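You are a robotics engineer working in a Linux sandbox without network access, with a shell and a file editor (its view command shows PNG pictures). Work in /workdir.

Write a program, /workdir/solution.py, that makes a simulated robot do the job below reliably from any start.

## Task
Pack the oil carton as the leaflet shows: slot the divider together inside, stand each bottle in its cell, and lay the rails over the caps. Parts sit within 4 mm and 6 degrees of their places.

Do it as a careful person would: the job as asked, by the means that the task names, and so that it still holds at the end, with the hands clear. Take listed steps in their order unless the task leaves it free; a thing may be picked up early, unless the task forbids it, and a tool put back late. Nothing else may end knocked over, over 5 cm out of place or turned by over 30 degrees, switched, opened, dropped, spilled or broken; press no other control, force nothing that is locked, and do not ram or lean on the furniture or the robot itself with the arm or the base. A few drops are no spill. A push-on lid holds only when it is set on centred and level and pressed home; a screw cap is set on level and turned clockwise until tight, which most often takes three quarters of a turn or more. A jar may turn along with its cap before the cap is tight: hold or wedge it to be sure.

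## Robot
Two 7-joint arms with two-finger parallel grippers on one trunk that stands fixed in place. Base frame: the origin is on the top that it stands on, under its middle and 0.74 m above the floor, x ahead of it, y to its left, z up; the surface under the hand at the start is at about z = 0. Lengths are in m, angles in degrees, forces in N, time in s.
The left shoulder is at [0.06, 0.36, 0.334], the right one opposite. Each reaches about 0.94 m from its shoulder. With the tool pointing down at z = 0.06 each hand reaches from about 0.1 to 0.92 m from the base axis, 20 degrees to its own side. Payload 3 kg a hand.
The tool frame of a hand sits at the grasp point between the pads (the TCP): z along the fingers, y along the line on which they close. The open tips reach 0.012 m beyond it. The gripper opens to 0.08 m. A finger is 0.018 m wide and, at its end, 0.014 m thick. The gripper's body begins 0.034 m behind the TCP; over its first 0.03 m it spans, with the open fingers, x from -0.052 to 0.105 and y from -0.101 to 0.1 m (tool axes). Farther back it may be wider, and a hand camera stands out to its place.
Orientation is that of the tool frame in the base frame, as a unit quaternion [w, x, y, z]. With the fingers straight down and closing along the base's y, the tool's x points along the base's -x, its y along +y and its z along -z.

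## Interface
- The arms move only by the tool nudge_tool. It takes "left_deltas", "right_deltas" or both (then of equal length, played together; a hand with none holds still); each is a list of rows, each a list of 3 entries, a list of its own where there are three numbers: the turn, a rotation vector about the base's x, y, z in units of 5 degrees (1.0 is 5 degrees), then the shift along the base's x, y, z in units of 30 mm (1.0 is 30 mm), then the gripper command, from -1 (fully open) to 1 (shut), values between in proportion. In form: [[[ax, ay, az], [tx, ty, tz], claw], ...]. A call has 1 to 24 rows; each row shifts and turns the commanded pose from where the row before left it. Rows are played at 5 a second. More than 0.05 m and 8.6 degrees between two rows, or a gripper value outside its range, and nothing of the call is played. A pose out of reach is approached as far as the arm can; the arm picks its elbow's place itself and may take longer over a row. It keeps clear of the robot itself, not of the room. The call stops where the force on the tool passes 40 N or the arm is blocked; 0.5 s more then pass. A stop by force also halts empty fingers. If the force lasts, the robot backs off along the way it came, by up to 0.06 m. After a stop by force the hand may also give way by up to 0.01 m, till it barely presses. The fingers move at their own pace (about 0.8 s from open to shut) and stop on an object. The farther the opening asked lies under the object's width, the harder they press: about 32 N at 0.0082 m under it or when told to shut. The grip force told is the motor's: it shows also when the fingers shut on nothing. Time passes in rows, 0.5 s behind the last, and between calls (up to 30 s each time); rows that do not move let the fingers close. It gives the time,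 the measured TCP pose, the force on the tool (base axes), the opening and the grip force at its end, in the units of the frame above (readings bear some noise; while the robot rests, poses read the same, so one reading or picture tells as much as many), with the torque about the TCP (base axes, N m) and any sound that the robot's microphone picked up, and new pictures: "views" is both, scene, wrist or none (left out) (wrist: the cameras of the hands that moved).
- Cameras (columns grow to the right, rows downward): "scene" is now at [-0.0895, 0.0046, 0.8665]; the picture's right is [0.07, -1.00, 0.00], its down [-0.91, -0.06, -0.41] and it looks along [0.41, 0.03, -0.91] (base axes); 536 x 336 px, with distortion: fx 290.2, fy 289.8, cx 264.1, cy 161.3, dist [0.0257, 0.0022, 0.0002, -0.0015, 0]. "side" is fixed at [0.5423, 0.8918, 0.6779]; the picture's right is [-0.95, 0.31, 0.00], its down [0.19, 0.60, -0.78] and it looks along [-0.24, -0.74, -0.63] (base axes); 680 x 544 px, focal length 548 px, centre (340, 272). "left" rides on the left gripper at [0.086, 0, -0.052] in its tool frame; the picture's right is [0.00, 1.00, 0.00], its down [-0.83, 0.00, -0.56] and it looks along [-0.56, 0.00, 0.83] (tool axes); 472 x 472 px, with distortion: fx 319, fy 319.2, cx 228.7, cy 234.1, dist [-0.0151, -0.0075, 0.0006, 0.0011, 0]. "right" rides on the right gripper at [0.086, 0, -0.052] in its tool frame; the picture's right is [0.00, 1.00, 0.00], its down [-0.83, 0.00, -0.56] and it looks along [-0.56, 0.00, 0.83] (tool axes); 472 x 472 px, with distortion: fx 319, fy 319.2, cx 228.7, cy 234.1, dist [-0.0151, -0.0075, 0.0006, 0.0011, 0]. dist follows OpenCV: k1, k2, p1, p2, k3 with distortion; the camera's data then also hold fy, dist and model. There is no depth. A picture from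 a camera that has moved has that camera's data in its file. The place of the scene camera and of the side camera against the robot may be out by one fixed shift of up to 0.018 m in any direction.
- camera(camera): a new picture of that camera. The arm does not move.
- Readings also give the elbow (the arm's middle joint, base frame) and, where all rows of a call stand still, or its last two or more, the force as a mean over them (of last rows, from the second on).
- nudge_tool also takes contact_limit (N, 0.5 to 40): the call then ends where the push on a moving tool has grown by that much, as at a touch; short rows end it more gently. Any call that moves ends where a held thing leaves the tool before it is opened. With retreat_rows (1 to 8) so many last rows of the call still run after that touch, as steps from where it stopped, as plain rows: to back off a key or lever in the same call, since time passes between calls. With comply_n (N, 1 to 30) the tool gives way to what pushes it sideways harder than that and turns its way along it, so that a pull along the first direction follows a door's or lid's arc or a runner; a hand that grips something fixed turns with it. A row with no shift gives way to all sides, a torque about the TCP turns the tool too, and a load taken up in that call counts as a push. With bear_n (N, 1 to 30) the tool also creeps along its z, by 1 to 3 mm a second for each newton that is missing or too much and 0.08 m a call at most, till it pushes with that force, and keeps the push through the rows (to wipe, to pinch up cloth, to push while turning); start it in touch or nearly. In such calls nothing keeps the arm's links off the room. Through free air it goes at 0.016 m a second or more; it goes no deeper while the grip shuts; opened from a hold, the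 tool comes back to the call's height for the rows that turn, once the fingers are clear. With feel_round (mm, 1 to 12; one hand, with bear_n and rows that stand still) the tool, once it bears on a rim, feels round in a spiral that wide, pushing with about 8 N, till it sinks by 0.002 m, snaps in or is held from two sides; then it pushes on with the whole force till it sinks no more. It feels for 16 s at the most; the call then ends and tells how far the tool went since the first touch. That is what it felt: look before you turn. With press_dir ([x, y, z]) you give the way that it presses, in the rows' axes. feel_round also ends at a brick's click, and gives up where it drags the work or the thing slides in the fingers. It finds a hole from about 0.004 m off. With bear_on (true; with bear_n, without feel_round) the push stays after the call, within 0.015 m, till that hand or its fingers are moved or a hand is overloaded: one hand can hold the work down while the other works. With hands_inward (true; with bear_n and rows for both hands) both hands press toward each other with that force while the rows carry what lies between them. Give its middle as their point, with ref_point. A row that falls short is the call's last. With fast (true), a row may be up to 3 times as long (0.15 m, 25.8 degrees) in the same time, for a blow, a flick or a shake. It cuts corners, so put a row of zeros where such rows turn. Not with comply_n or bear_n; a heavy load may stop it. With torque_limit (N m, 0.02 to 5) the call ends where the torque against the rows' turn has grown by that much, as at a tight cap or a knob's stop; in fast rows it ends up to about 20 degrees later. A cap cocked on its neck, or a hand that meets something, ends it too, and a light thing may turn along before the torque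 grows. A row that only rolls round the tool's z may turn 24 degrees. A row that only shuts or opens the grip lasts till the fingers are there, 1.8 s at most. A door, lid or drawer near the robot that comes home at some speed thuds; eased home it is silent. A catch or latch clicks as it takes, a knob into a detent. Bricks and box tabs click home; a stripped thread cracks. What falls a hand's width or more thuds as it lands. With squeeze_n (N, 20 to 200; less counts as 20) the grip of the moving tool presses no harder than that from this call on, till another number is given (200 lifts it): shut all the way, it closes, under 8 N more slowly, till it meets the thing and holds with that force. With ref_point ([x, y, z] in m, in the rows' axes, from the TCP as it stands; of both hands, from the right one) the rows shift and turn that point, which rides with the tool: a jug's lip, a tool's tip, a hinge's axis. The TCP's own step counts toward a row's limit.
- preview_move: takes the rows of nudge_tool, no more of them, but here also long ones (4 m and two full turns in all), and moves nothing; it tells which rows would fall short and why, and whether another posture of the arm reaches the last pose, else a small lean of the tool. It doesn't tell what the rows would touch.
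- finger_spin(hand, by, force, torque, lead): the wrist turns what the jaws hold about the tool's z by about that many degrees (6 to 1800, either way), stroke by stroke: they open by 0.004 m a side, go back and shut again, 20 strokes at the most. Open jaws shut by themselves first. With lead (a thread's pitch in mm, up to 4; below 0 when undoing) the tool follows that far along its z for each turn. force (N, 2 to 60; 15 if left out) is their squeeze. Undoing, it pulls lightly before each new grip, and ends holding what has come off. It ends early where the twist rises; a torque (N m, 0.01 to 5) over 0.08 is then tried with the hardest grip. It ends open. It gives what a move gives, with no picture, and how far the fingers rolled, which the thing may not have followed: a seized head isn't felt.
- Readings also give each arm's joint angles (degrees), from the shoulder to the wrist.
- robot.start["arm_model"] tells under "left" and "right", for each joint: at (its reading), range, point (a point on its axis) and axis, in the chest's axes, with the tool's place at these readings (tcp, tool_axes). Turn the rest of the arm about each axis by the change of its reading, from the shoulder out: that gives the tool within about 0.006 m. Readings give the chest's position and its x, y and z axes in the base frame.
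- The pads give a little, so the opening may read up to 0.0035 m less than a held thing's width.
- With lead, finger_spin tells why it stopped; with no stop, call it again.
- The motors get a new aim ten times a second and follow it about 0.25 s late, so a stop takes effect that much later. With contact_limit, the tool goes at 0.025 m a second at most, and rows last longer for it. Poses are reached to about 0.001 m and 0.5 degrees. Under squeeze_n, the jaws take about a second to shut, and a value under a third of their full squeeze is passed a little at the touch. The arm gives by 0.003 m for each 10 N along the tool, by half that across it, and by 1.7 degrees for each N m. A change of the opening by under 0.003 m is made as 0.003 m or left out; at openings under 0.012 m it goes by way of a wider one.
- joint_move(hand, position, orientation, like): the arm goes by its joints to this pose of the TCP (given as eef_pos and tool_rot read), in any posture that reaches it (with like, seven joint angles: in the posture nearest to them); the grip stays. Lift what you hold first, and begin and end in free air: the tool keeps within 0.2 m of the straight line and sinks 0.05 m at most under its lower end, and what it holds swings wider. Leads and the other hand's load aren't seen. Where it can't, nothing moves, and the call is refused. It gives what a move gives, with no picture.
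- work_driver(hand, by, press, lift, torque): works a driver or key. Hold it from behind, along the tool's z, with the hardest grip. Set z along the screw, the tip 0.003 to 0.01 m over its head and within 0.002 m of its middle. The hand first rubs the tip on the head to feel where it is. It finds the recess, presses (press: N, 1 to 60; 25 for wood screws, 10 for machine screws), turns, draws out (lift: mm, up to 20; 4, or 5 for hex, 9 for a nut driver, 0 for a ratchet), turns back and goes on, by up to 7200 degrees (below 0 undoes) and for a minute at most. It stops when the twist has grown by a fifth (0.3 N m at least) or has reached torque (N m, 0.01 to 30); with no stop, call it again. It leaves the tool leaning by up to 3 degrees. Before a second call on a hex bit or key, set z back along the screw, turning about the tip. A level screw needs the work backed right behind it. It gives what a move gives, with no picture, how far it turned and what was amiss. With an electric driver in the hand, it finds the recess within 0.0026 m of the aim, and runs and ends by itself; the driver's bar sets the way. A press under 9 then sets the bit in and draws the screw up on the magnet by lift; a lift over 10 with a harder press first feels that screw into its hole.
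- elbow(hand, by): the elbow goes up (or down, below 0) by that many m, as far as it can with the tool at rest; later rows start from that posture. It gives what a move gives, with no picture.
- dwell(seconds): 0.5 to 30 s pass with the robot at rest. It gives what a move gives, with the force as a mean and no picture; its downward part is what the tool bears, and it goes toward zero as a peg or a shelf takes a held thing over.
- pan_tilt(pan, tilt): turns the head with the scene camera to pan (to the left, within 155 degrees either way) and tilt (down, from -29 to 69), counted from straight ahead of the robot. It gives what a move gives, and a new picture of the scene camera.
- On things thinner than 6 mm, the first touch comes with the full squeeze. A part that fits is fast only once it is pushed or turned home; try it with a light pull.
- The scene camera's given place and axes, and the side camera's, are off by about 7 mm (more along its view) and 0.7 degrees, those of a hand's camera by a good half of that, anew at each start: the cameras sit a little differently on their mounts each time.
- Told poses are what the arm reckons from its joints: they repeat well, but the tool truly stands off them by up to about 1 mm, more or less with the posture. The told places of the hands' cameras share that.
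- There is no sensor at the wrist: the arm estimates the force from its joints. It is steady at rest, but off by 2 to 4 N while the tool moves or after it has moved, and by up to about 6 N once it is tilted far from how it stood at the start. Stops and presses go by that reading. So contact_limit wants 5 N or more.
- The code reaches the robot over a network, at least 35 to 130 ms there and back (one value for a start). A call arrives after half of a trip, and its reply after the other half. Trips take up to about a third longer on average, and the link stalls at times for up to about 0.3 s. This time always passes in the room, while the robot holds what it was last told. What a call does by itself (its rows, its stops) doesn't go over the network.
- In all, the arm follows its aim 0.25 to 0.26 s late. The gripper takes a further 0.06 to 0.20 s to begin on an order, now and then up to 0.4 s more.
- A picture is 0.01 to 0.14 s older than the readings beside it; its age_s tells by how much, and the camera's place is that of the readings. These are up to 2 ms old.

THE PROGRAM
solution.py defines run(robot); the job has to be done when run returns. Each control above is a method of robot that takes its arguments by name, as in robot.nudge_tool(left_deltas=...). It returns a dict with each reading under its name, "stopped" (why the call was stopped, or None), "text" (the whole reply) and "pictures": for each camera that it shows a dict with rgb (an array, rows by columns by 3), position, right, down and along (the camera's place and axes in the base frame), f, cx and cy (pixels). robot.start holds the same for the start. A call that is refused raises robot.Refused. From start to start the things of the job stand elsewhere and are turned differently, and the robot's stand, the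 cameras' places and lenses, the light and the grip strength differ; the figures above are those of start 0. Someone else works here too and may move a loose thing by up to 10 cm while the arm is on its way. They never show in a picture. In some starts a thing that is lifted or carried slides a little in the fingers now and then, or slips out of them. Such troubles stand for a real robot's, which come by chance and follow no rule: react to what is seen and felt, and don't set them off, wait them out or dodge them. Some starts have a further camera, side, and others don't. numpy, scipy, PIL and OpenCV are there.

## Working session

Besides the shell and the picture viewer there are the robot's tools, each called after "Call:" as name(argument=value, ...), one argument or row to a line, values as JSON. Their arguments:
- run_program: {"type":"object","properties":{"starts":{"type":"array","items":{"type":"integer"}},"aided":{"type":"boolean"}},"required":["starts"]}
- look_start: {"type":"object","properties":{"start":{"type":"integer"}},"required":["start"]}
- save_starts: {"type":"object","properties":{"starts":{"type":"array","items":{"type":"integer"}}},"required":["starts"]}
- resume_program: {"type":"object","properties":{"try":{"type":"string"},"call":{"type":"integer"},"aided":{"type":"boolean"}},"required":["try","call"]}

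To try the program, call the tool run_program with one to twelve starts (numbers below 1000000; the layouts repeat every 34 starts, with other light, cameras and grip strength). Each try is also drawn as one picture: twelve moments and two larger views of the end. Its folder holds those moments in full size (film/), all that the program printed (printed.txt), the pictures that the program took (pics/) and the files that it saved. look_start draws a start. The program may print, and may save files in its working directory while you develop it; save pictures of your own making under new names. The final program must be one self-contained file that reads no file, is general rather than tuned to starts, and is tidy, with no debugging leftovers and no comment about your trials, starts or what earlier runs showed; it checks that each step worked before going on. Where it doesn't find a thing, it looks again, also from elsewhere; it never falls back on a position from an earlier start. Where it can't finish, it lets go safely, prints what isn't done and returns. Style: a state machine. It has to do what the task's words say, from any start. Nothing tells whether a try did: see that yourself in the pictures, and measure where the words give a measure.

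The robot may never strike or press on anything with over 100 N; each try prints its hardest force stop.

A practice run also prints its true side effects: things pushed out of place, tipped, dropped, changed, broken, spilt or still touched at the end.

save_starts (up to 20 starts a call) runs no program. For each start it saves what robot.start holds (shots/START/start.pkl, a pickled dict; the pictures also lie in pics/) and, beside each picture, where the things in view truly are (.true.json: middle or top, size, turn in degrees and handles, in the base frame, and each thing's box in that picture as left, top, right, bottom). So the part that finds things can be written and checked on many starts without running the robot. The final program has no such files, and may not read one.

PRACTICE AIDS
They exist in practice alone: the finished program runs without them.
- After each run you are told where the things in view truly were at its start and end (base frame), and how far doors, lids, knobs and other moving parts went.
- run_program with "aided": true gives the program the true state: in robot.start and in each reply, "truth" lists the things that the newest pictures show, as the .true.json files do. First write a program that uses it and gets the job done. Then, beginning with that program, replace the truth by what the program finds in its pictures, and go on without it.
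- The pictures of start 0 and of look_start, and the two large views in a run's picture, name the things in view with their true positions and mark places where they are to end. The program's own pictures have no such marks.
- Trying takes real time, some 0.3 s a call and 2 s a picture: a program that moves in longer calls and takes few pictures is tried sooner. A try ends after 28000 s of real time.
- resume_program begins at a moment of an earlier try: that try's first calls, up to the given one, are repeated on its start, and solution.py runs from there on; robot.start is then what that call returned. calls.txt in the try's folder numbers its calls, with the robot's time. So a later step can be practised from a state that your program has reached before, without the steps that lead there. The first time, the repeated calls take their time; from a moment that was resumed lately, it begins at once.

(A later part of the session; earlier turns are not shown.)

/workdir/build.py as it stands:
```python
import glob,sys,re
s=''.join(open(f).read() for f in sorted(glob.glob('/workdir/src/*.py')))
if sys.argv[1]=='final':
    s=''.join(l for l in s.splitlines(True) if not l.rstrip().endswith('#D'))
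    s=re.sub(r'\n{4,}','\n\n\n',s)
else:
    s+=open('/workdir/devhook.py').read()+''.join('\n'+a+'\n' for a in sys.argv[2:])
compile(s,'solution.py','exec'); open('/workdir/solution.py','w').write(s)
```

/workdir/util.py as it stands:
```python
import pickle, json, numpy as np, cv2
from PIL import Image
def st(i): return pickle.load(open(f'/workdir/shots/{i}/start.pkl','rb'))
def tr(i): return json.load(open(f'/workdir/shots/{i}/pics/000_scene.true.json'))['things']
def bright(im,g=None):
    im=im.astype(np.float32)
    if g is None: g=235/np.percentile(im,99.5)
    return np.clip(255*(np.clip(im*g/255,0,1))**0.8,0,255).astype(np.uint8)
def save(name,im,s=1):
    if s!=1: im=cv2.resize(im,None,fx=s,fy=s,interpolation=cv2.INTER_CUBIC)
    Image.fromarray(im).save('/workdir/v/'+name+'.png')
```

```bash
cd /workdir && cat src/h_job.py devhook.py
```

```text
# ---------------------------------------------------------------- the job

class State(Enum):
    WAKE = auto()
    SURVEY = auto()
    CALIBRATE = auto()
    LOCATE = auto()
    SEARCH = auto()
    CHOOSE = auto()
    APPROACH = auto()
    GRASP = auto()
    CARRY = auto()
    INSERT = auto()
    PUT_BACK = auto()
    SET_DOWN = auto()
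    VERIFY = auto()
    INSPECT = auto()
    LOST = auto()
    FINISH = auto()
    STOP = auto()


SURVEY_POINTS = ((0.33, 0.55), (0.42, 0.27), (0.25, 0.02))
SURVEY_YAWS = (0, 0, 30, -30, 60, -60, 15, -15)
MOST_TRIES = 12
MOST_ATTEMPTS = 6
TOUCH = 10


class Job:
    def __init__(self, robot):
        self.arms = [Arm(robot, name) for name in HANDS]
        self.scene = Scene()
        self.crew = Crew(self.arms, self.scene)
        self.planner = Planner(self.arms, self.scene)
        self.move = None
        self.overview = []
        self.calibrated = self.overlooked = self.inspected = self.searched = False
        self.surveys = 0

    def run(self):
        state = State.WAKE
        while state is not State.STOP:
            if any(arm.lost_load() for arm in self.arms):
                state = State.LOST
            say('--', state.name)  #D
            state = getattr(self, state.name.lower())()

    def is_carrying(self):
        return any(arm.load is not None for arm in self.arms)

    # -------- states that find things

    def wake(self):
        for arm in self.arms:
            x, y, z = arm.tool[:3, 3]
            arm.slide(pose((min(x, max(x - 0.06, 0.5)), y, max(z, 0.4)), arm.tool[:3, :3]), step=0.04, opening=FULL_OPENING)
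        return State.SURVEY

    def survey(self):
        """Takes pictures of the whole table, from other sides each time that it has not led to a packed part."""
        if self.surveys == len(SURVEY_YAWS):
            return State.PUT_BACK if self.is_carrying() else State.FINISH
        yaws = SURVEY_YAWS[self.surveys] + np.array((0, -15, 15, -30, 30) if self.surveys else (0,))
        self.surveys += 1
        self.overview, self.searched = [], False
        for arm in self.arms[::-1]:
            views = [self.crew.look_at(arm, (x, arm.side * y, 0), 0.55, yaws) for x, y in SURVEY_POINTS[::-arm.side]]
            views = [view for view in views if view is not None]
            if views and not self.calibrated:
                middle = min(views, key=lambda view: abs(view.camera[1, 3]))
                arm.eye.white = np.median(middle.raw[100:320].reshape(-1, 3), axis=0)
                calibrate_on_pads(arm.eye, views)
            self.overview += views
        if not self.overview:
            return State.SURVEY
        scene, carton = self.scene, find_carton(self.overview, Plan(*TABLE, 0.005))
        if scene.leaflet is None:
            leaflet = find_leaflet(self.overview)
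            say('leaflet', leaflet.x * MM, round(leaflet.support, 2))  #D
            if leaflet.support < 0.85 - 0.05 * self.surveys:
                return State.SURVEY
            scene.leaflet, scene.wall = leaflet.x, find_wall(self.overview, leaflet.x)
        if carton is None:
            return State.SURVEY
        scene.move_carton(carton)
        return State.LOCATE if self.calibrated else State.CALIBRATE

    def calibrate(self):
        scene = self.scene
        for arm in self.arms[::-1]:
            views = [self.crew.look_at(arm, (*scene.carton[:2], 0.03), 0.3, -arm.side * np.arange(first, first + 61, 20))
                     for first in (110, -20)]
            views = [view for view in views if view is not None]
            views += [view for view in self.overview if view.eye is arm.eye and view.sees(scene.carton_hull()).all()]
            fit = calibrate_on_carton(arm.eye, views, scene.carton) if views else None
            if fit: say('calib', arm.name, len(views), fit.x[:3] * 1000, fit.x[3:6], fit.x[6:9] * MM, round(fit.support, 2))  #D
            if fit is None or fit.support < 0.6:
                return State.SURVEY
            scene.carton = fit.x[6:9]
        self.calibrated = True
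        return State.LOCATE

    def locate(self):
        """Finds the loose parts in the survey's pictures."""
        scene, views = self.scene, self.overview
        known = [scene.carton_hull()] + scene.packed_hulls()
        bottles = find_fallen(views, Plan(*TABLE, 0.004))
        fallen = [part_hull(*bottle) for bottle in bottles]
        bottles += find_bottles([view.without(fallen) for view in views], Plan(*TABLE, 0.002))
        parts = [Part(colour, frame) for colour, frame in bottles if not scene.in_carton(frame)]
        parts += [Part("rail", frame) for frame in find_rails(views, Plan(*TABLE, 0.003), known) if not scene.in_rack(frame)]
        for part, old in itertools.product(parts, scene.loose):
            if part.kind == old.kind and np.linalg.norm(part.frame[:3, 3] - old.frame[:3, 3]) < 0.02:
                part.failures, part.set_aside = old.failures, old.set_aside
        scene.loose = parts + [part for part in scene.loose if part.slot is not None]
        known += [part_hull(part.kind, part.frame) for part in parts]
        if scene.racked and not self.is_carrying() and not self.locate_rack(known):
            return State.SURVEY
        scene.loose += [Part(RACK_ORDER[i], rack_frame(scene.rack, i), i) for i in scene.racked]
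        say('survey', scene.carton * MM, scene.rack * MM, scene.leaflet, scene.wall, ''.join(sorted(p.kind[0] for p in scene.loose)))  #D
        keep('scene', scene)  #D
        return State.CARRY if self.is_carrying() else State.CHOOSE

    def locate_rack(self, known):
        scene = self.scene
        untouched = len(scene.racked) == len(RACK_ORDER)
        spot = find_rack(self.overview, Plan(*TABLE, 0.005), known) if untouched else scene.rack
        for distance, reach, turn_reach in ((0.27, 0.04, 14), (0.36, 0.12, 35)) if spot is not None else ():
            view = self.crew.look_with(self.arms, (*spot[:2], 0.05), distance, range(0, 360, 15))
            if view is not None:
                found, score = fit_rack(view.without(known), spot, scene.racked, reach, turn_reach)
                say('rack', found * MM, score)  #D
                if score > 0.5:
                    scene.rack = found
                    return True
        return False

    def search(self):
        """Looks into the carton for a part that is missing from the table."""
        scene, slot = self.scene, self.scene.next_slot()
        view = self.overlook(self.arms)
        if view is None:
            return State.SURVEY
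        self.searched = True
        if slot.kind not in COLOURS:
            self.check(view, Part(slot.kind, scene.frame_of(slot), slot=slot))
            return State.CHOOSE
        for colour, frame in find_bottles([view], Plan.around(scene.carton, 0.13, 0.002), CARTON_FLOOR):
            cell = scene.cell_at(frame)
            say('search', colour, None if cell is None else (cell.kind, cell.filled))  #D
            if colour != slot.kind or cell is None or cell.filled:
                continue
            if cell.kind == colour:
                self.check(view, Part(colour, scene.frame_of(cell), slot=cell))
            else:
                scene.loose.append(Part(colour, frame, slot=slot))
        return State.CHOOSE

    def confirm_carton(self, arm, view):
        """Trims the carton's spot by a close view; tells whether that view leaves no doubt of it."""
        scene, view = self.scene, view.without(arm.load_hulls())
        rim = view.without(scene.packed_hulls())
        near = fit_carton([rim], scene.carton, (3, 2, 2), (0.0007, 0.0007, 0.4))
        far = fit_carton([rim], scene.carton, (16, 10, 5, 3, 2))
        if self.overlooked:
            agrees = near.support > 0.5
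        else:
            agrees = near.support > max(0.6, far.support - 0.04) and near.weakest_support > 0.33
        say('carton', agrees, (near.x - scene.carton) * MM, round(near.support, 2), round(near.weakest_support, 2), (far.x - scene.carton) * MM, round(far.support, 2))  #D
        if agrees:
            scene.carton = near.x
        elif self.move.part.kind == "rail":
            agrees = any(shows_in_place(view, part) for part in scene.top_layer())
        return agrees

    def overlook(self, arms):
        """Finds the carton anew from straight above it; gives that view, or None."""
        scene = self.scene
        view = self.crew.look_with(arms, (*scene.carton[:2], CARTON[2]), 0.26, scene.carton[2] + np.arange(0, 360, 30))
        if view is None:
            return None
        known, rough = scene.carton, find_carton([view], Plan.around(scene.carton, 0.3, 0.005))
        for start in [known] if rough is None else [known, rough]:
            scene.move_carton(start)
            fit = fit_carton([view.without(scene.packed_hulls())], scene.carton, (6, 3, 2, 2))
            say('overlook', (fit.x - known) * MM, round(fit.support, 2), round(fit.weakest_support, 2))  #D
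            if fit.support > 0.55 and fit.weakest_support > 0.3:
                scene.carton = fit.x
            elif not any(shows_in_place(view, part) for part in scene.top_layer()):
                continue
            self.overlooked = True
            return view
        scene.carton = known
        return None

    # -------- states that fetch one part

    def choose(self):
        scene, slot = self.scene, self.scene.next_slot()
        if not self.inspected and (slot is None or slot.kind == "rail" and not scene.packed(("rail",))):
            return State.INSPECT
        if slot is None or slot.tries == MOST_TRIES:
            return State.FINISH
        if scene.misses(slot.kind) and not self.searched:
            return State.SEARCH
        parts = ([part for part in scene.loose if part.slot is slot]
                 or [part for part in scene.loose if part.kind == slot.kind and part.slot is None])
        self.move = self.planner.plan(slot, parts) if parts else None
        if self.move is None:
            say('NO PLAN', slot.kind, len(parts))  #D
            if parts and parts[0].slot is slot and is_seated(slot.kind, parts[0].frame, scene.frame_of(slot), 0.0055):
                print(f"A part ({slot.kind}) sits a little off its place and can't be taken again.")
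                scene.settle(parts[0])
                return State.CHOOSE
            return State.SURVEY
        m = self.move; say('plan', m.part.kind, m.arm.name, round(m.cost, 1), 'hold', m.pick.hold, m.part.frame[:2, 3] * 1000, m.pick.joints.round(), 'slot' if m.slot else m.goal[:2, 3])  #D
        slot.tries, self.overlooked = slot.tries + 1, False
        return State.APPROACH

    def approach(self):
        """Goes over the part and down to it, measuring it on the way."""
        arm, part, pick = self.move.arm, self.move.part, self.move.pick
        grip = inverse(part.frame) @ pick.frame @ handling(part.kind).holds[pick.hold].frame
        part.failures += 1
        if not (self.crew.go(arm, pick.joints) and arm.can_slide(part.frame @ grip)):
            return State.CHOOSE
        hover = arm.tool
        for close in (False, True):
            arrived = not close or arm.slide(shifted(part.frame @ grip, STANDOFF), opening=max(pick.opening, 0.04))
            frame = sight(arm.look(), part, close) if arrived else None
            if frame is None:
                arm.slide(hover, opening=FULL_OPENING)
                if part.slot is not None:
                    self.scene.take(part)
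                return State.SURVEY
            pick.frame, part.frame = frame @ inverse(part.frame) @ pick.frame, frame
            if not close and part.slot is not None and is_seated(part.kind, frame, self.scene.frame_of(part.slot)):
                self.scene.settle(part)
                return State.CHOOSE
        return State.GRASP

    def grasp(self):
        arm, part, pick = self.move.arm, self.move.part, self.move.pick
        how = handling(part.kind)
        hold = how.holds[pick.hold].frame
        goal = pick.frame @ hold
        way_up = shifted(goal, STANDOFF), shifted(goal, pick.lift)
        arm.slide(shifted(goal, 0.025 * UP), opening=pick.opening)
        if arm.slide(goal, step=0.008, contact_limit=TOUCH):
            arm.grip(how.clasp, squeeze_n=how.squeeze)
        else:
            arm.barred.append(pick.joints)
        say('grip', (inverse(goal) @ arm.tool)[:3, 3] * 1000, arm.opening)  #D
        if not how.width[0] < arm.opening < how.width[1]:
            arm.grip(pick.opening)
            arm.slide(*way_up)
            arm.grip(FULL_OPENING)
            return State.SURVEY
        view = arm.look()
        x, _, z = (inverse(view.tool) @ pick.frame)[:3, 3]
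        in_hand = pose((x, 0, z), hold[:3, :3].T)
        arm.load = Load(part, in_hand, view, in_hand)
        self.scene.take(part)
        if arm.slide(*way_up) and part.kind == "rail":
            arm.load.measure(arm.look())
        return State.CARRY

    def carry(self):
        """Takes the held part over its goal, by choice with the camera over the carton."""
        move, arm, kind = self.move, self.move.arm, self.move.part.kind
        how = handling(kind)
        if move.slot is not None:
            move.goal = self.scene.frame_of(move.slot)
        hold = inverse(arm.load.in_hand)
        inward = (*self.scene.carton[:2], 0) - move.goal[:3, 3] if move.slot is not None else np.zeros(3)
        for swings in SWINGS:
            places = options(self.planner.space(arm), kind, move.goal, [hold], how.release, how.drops, swings)
            places.sort(key=lambda place: place.cost + travel(arm.joints, place.joints) - 12 * inward @ place.frame[:3, 0])
            for place in places[:12:1 + len(places) // 8]:
                if self.crew.go(arm, place.joints) and arm.can_slide(shifted(place.frame, place.drop * UP) @ hold):
                    move.place = place
                    return State.SET_DOWN if move.slot is None else State.INSERT
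                if arm.lost_load():
                    return State.LOST
        return State.PUT_BACK

    # -------- states that leave one part

    def insert(self):
        move, arm, load, kind = self.move, self.move.arm, self.move.arm.load, self.move.part.kind
        move.attempts += 1
        if move.attempts > MOST_ATTEMPTS:
            return State.PUT_BACK
        view = arm.look()
        still = self.load_kept_still(view)
        if load.hangs_askew() and move.slot.tries < MOST_TRIES / 2:
            return State.PUT_BACK
        if not still:
            return State.CARRY
        if not self.confirm_carton(arm, view):
            return State.CARRY if self.overlook([arm]) else State.SURVEY
        seat = self.scene.frame_of(move.slot) @ inverse(move.goal) @ move.place.frame
        hold, hover, self.overlooked = inverse(load.in_hand), arm.tool[2, 3], False
        above, *steps = [seat @ frame @ hold for frame in entry(kind, move.attempts)]
        if (arm.slide(above) and (not steps or arm.slide(*steps, step=0.004, contact_limit=TOUCH))
                and not arm.lost_load()):
            self.lower(arm, shifted(seat, move.place.drop * UP))
        if arm.lost_load():
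            return State.LOST
        if kind not in COLOURS:
            load.measure(arm.look())
        error = inverse(seat) @ arm.tool @ load.in_hand
        say('at seat', error[:3, 3] * 1000, turn_vector(error[:3, :3]))  #D
        if apply(error, part_points(kind))[:, 2].max() > part_size(kind)[2] + handling(kind).engaged:
            arm.rise_to(hover)
            return State.INSERT
        move.part.frame, move.part.slot = seat, move.slot
        self.release(arm, hover)
        return State.VERIFY

    def load_kept_still(self, view):
        """Measures the held part; tells whether the arm's planned posture still suits it."""
        load = self.move.arm.load
        planned = load.in_hand
        load.measure(view, keen=self.move.attempts in (2, 4))
        return np.abs(load.in_hand - planned).max() < 0.06

    @staticmethod
    def lower(arm, frame):
        """Lowers the held part to the frame; after a touch it tries once more, a little more firmly."""
        for limit in (TOUCH, 1.5 * TOUCH):
            if arm.slide(frame @ inverse(arm.load.in_hand), step=0.01, contact_limit=limit) or arm.lost_load():
                break
            if (arm.tool @ arm.load.in_hand)[2, 3] - frame[2, 3] > handling(arm.load.part.kind).engaged:
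                break

    @staticmethod
    def release(arm, hover):
        how, arm.load = handling(arm.load.part.kind), None
        arm.grip(how.release)
        arm.slide(shifted(arm.tool, STANDOFF))
        arm.rise_to(hover, FULL_OPENING)

    def put_back(self):
        """Gives up this grip: the part goes to a free place, or back to where it came from."""
        move, part = self.move, self.move.part
        frames = [] if part.kind in STRIP_LENGTH else [frame for frame, _ in self.planner.spare_goals(part)]
        frames += [part.frame] if part.slot is None else []
        frames = [frame for frame in frames if not any(np.allclose(frame, goal) for goal in move.tried)]
        if not frames:
            return State.FINISH
        move.slot, move.goal = None, frames[0]
        move.tried.append(frames[0])
        return State.CARRY

    def set_down(self):
        move, arm, part = self.move, self.move.arm, self.move.part
        hover = arm.tool[2, 3]
        if not self.load_kept_still(arm.look()):
            return State.CARRY
        arm.slide(shifted(move.place.frame, 0.1 * UP) @ inverse(arm.load.in_hand))
        self.lower(arm, shifted(move.place.frame, move.place.drop * UP))
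        if arm.lost_load():
            return State.LOST
        if (arm.tool @ arm.load.in_hand)[2, 3] - move.goal[2, 3] > 0.012:
            arm.rise_to(hover)
            return State.PUT_BACK
        self.release(arm, hover)
        part.frame, part.slot, part.failures, part.set_aside = move.place.frame, None, 0, True
        self.scene.leave(part)
        return State.CHOOSE

    # -------- states that check the work

    def check(self, view, part):
        """Marks the part's slot as filled if the view shows it seated; a badly seated part counts as loose."""
        seat = part.frame
        part.frame = sight(view, part)
        part.slot.filled = part.frame is not None and is_seated(part.kind, part.frame, seat)
        if part.frame is not None and not part.slot.filled:
            say('BADLY SEATED')  #D
            self.scene.loose.append(part)
        return part.slot.filled

    def verify(self):
        arm, part = self.move.arm, self.move.part
        view, in_carton = arm.look(), inverse(spot_pose(self.scene.carton)) @ part.frame
        if not self.confirm_carton(arm, view):
            self.overlook([arm])
        part.frame = spot_pose(self.scene.carton) @ in_carton
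        if self.check(view, part):
            self.surveys, self.inspected = 0, False
            arm.barred.clear()
        return State.CHOOSE if part.frame is not None else State.SURVEY

    def inspect(self):
        """Checks the top layer as a whole: the bottles before the rails go on, and the rails at the end."""
        scene = self.scene
        view = self.overlook(self.arms)
        if view is None:
            return State.SURVEY
        for part in scene.top_layer():
            if view.sees(part_hull(part.kind, part.frame)).mean() > 0.6:
                self.check(view, part)
        self.inspected = True
        return State.CHOOSE

    def lost(self):
        """The part has left the fingers: the hand goes up, and the part is looked for."""
        arm = self.move.arm
        say('LOST', arm.load.part.kind, arm.tool[:3, 3] * 1000, arm.opening)  #D
        arm.look()  #D
        arm.load = None
        arm.rise_to(0.22)
        arm.grip(FULL_OPENING)
        arm.look()  #D
        return State.SURVEY

    def finish(self):
        for arm in self.arms:
            if arm.load is not None:
                height = apply(arm.tool, arm.load.points())[:, 2].min()
                arm.slide(shifted(arm.tool, -height * UP), step=0.01, contact_limit=TOUCH)
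                self.release(arm, 0.25)
        for arm in sorted(self.arms, key=lambda arm: arm.tool[2, 3]):
            self.crew.park(arm)
        missing = [slot.kind for slot in self.scene.slots if not slot.filled]
        print("Not packed: " + ", ".join(missing) if missing else "The carton is packed.")
        return State.STOP


def run(robot):
    return dev_run(robot)  #D
    Job(robot).run()

import pickle, time, traceback, copy
np.set_printoptions(precision=2, suppress=True, linewidth=220)
MM = np.array([1000, 1000, 1])
DEV = {'views': [], 'keep': {}, 'job': None, 'calls': 0, 'out': None, 'last': None, 'state': ''}
def say(*a):
    if a[0] == '--':
        DEV['state'] = a[1]
        if a[1] in ('GRASP', 'RELEASE', 'VERIFY', 'APPROACH', 'CARRY'): return
    print('#%d v%d' % (DEV['calls'], len(DEV['views']) - 1), *[round(float(x), 4) if isinstance(x, (float, np.floating)) else x for x in a], file=DEV['out'], flush=True)
def keep(name, x):
    if isinstance(x, Scene): x = dict(carton=x.carton, rack=x.rack, leaflet=x.leaflet, wall=x.wall, loose=[(p.kind, p.frame.copy()) for p in x.loose])
    DEV['keep'].setdefault(name, []).append(copy.deepcopy(x))
def logged(arm, view):
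    j = DEV['job']; m = j.move
    DEV['views'].append(dict(hand=arm.name, call=DEV['calls'], tool=view.tool, opening=view.opening, state=DEV['state'], kind=m.part.kind if m else None,
        in_hand=None if arm.load is None else arm.load.in_hand.copy(), carton=None if j.scene.carton is None else j.scene.carton.copy(), slot=None if m is None or m.slot is None else j.scene.slots.index(m.slot),
        filled=[s.filled for s in j.scene.slots], truth=DEV['last'].get('truth'), pic={k: v for k, v in DEV['last']['pictures'][arm.name].items() if k != 'rgb'}))
    return view
class Spy:
    def __init__(s, robot): s.r = robot; s.start = robot.start; s.Refused = robot.Refused; s.log = []
    def __getattr__(s, name):
        def call(**k):
            DEV['calls'] += 1
            try: reply = getattr(s.r, name)(**k)
            except s.r.Refused as e:
                say('REFUSED', name, str(e)[:150]); raise
            DEV['last'] = reply
            s.log.append((DEV['calls'], name, k, {a: b for a, b in reply.items() if a not in ('pictures', 'text')}))
            odd = {a: b for a, b in reply.items() if b is not None and not (a in ('text', 'pictures', 'time', 'truth', 'taken') or 'joints allow' in a or 'so far' in a or 'every row' in a or a.startswith(('left_', 'right_', 'chest', 'head')))}
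            if odd: say('NOTE', name, str(odd)[:230])
            return reply
        return call
def dev_run(robot):
    DEV['out'] = open('out.txt', 'w'); spy = Spy(robot); t = time.process_time()
    DEV['job'] = job = Job(spy)
    try:
        if 'preset' in globals(): preset(job)
        job.run()
    except BaseException: say('CRASH', traceback.format_exc()); print('CRASH')
    say('END cpu', round(time.process_time() - t), 'time', [l[3].get('time') for l in spy.log if l[3].get('time')][-1:])
    pickle.dump(dict(views=DEV['views'], keep=DEV['keep'], log=spy.log, eyes={a.name: (a.eye.error, a.eye.white) for a in job.arms}), open('dev.pkl', 'wb'))
```

```bash
cd /workdir && python build.py dev && cp -r src src_021 && cat ends.py t26.py dev.py | head -120; python ends.py 20
```

```text
# python ends.py RUN -> v/a.png : last wrist view of the carton for each start
from dev import *
ims=[]
for f in sorted(glob.glob('runs/%03d_start*/dev.pkl'%int(sys.argv[1]))):
    s=f.split('start')[1].split('/')[0]; V,D=load2(int(sys.argv[1]),s); v=V[len(V)-1]
    c=v.project(np.r_[v.m['carton'][:2],0.09]); x,y=np.clip(np.int32(c),175,472-175)
    im=cv2.resize(bright(v.raw)[max(y-130,0):y+130,x-175:x+175],(300,222),interpolation=cv2.INTER_AREA); cv2.putText(im,s,(3,16),0,0.6,(255,0,0),2); ims.append(im)
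save('a',tile(ims,4))
import dev,time
from dev import *
K={}
dev.keep=lambda n,x:K.__setitem__(n,x)
def case(run,s):
    V,D=load2(run,s); I=[i for i,m in enumerate(D['views']) if m['state']=='RUMMAGE'][:5]; m=D['views'][I[0]]; k=D['keep']['scene'][-1]
    sc=Scene(); sc.carton,sc.rack=k['carton'],k['rack']; sc.loose=[Part(*p) for p in k['loose']]
    for sl,fl in zip(sc.slots,m['filled']): sl.filled=fl
    return [V[i] for i in I],sc,m['kind'],np.array(D['keep']['target'][0]),m
def plate(kind,f):
    h=STRIP_LENGTH[kind]/2; c=np.array([(h,0,0),(h,0,STRIP_HEIGHT),(-h,0,STRIP_HEIGHT),(-h,0,0)])
    return apply(f,segments(list(zip(c,np.roll(c,-1,0)))+[((x,0,z),(x,0,0.031)) for x,z in SLOTS[kind]],0.006)[0])
if __name__=='__main__':
  ims=[]
  for s in map(int,sys.argv[2:]):
    views,sc,kind,target,m=case(21,s); t=time.time()
    maps=[EdgeMap(v,sc.sights()) for v in views]; t1=time.time()
    f,score=find_stray(maps,kind,target); c=apply(f,(0,0,0.031))
    T=min((x for v in views for x in tlist(v.m,kind)),key=lambda x:np.linalg.norm(c-x['centre']))
    print(s,kind,round(score,3),'err',(c-T['centre'])*1000,'tilt',round(np.degrees(np.arccos(f[2,2]))),T['tilt'],'others',np.round([x[1] for x in K['strays']],2),round(t1-t,1),round(time.time()-t1,1),flush=True)
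    for v in views[:2]:
        im=draw(v,plate(kind,f),k=1); im=cv2.resize(im[80:380,86:386],(230,230),interpolation=cv2.INTER_AREA); cv2.putText(im,str(s),(3,16),0,0.6,(255,0,0),2); ims.append(im)
  save(sys.argv[1],tile(ims,6))
import glob, sys, pickle, numpy as np, cv2
from util import st,tr,bright,save
np.set_printoptions(precision=2,suppress=True,linewidth=200)
exec(compile(''.join(open(f).read() for f in sorted(glob.glob('/workdir/src/*.py'))),'built','exec'))
open('/workdir/built','w').write(''.join(open(f).read() for f in sorted(glob.glob('/workdir/src/*.py'))))
def say(*a): pass
def keep(*a): pass
S=(35,37,38,40,43,45,46,58,62,63,66,67)
def qR(q): return Rotation.from_quat([q[1],q[2],q[3],q[0]]).as_matrix()
try: EY=pickle.load(open('/workdir/eyes.pkl','rb'))
except Exception: EY={}
def load(run,cal=True):
    L=pickle.load(open(run+'/log.pkl','rb')); eyes={h:Eye() for h in HANDS}; V={h:{} for h in HANDS}
    for h in HANDS:
        if cal and (run,h) in EY: eyes[h].error,eyes[h].white=EY[run,h]
    for n,h,r,l in L:
        V[h][n]=View(r['pictures'][h],eyes[h],pose(l[h+'_eef_pos'],qR(l[h+'_tool_rot'])),l[h+'_opening'])
        if n=='s1': eyes[h].white=np.median(r['pictures'][h]['rgb'][60:300].reshape(-1,3),0)
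    return V,eyes
def truth(s,name): return [np.r_[t['centre'][:2],t.get('yaw',0)] for t in tr(s%34) if name in t['name']]
def draw(view,pts,im=None,k=2,col=(255,0,0)):
    if im is None: im=cv2.resize(bright(view.raw),None,fx=k,fy=k,interpolation=cv2.INTER_CUBIC)
    for p in view.project(np.array(pts)): cv2.circle(im,tuple(np.int32(np.round((p+.5)*k-.5))),1,col,-1)
    return im
MM=np.array([1000,1000,1])
from PIL import Image
def run_of(n,s=None):
    return sorted(glob.glob('/workdir/runs/%03d_start%s'%(n,'*' if s is None else s)))[0]
def load2(n,s=None):
    run=run_of(n,s); D=pickle.load(open(run+'/dev.pkl','rb')); eyes={h:Eye(*D['eyes'][h]) for h in HANDS}
    files=sorted((f for f in glob.glob(run+'/pics/*.png') if '/000_' not in f and f.endswith(('left.png','right.png'))),key=lambda f:int(f.split('/')[-1].split('_')[0]))
    files=files[len(files)-len(D['views']):]
    class Lazy:
        def __len__(_): return len(D['views'])
        def __getitem__(_,i):
            m=D['views'][i]; pic=dict(m['pic']); pic['rgb']=np.array(Image.open(files[i]).convert('RGB'))
            v=View(pic,eyes[m['hand']],m['tool'],m['opening']); v.m=m; return v
    return Lazy(),D
def tile(ims,n=3):
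    ims=list(ims); h=max(i.shape[0] for i in ims); w=max(i.shape[1] for i in ims)
    ims=[np.pad(i,((0,h-i.shape[0]),(0,w-i.shape[1]),(0,0))) for i in ims]
    while len(ims)%n: ims.append(np.zeros_like(ims[0]))
    return np.vstack([np.hstack(ims[i:i+n]) for i in range(0,len(ims),n)])
def tlist(m,name=''):
    t=m['truth']; t=t['things'] if isinstance(t,dict) else t
    return [x for x in t or [] if name in x['name']]
def rim(spot,n=40,inset=0,z=None):
    c=np.array([(1,1),(-1,1),(-1,-1),(1,-1)])*(CARTON[:2]/2-inset); z=CARTON[2] if z is None else z
    return apply(spot_pose(spot),segments([((*a,z),(*b,z)) for a,b in zip(c,np.roll(c,-1,0))],0.012)[0])
```

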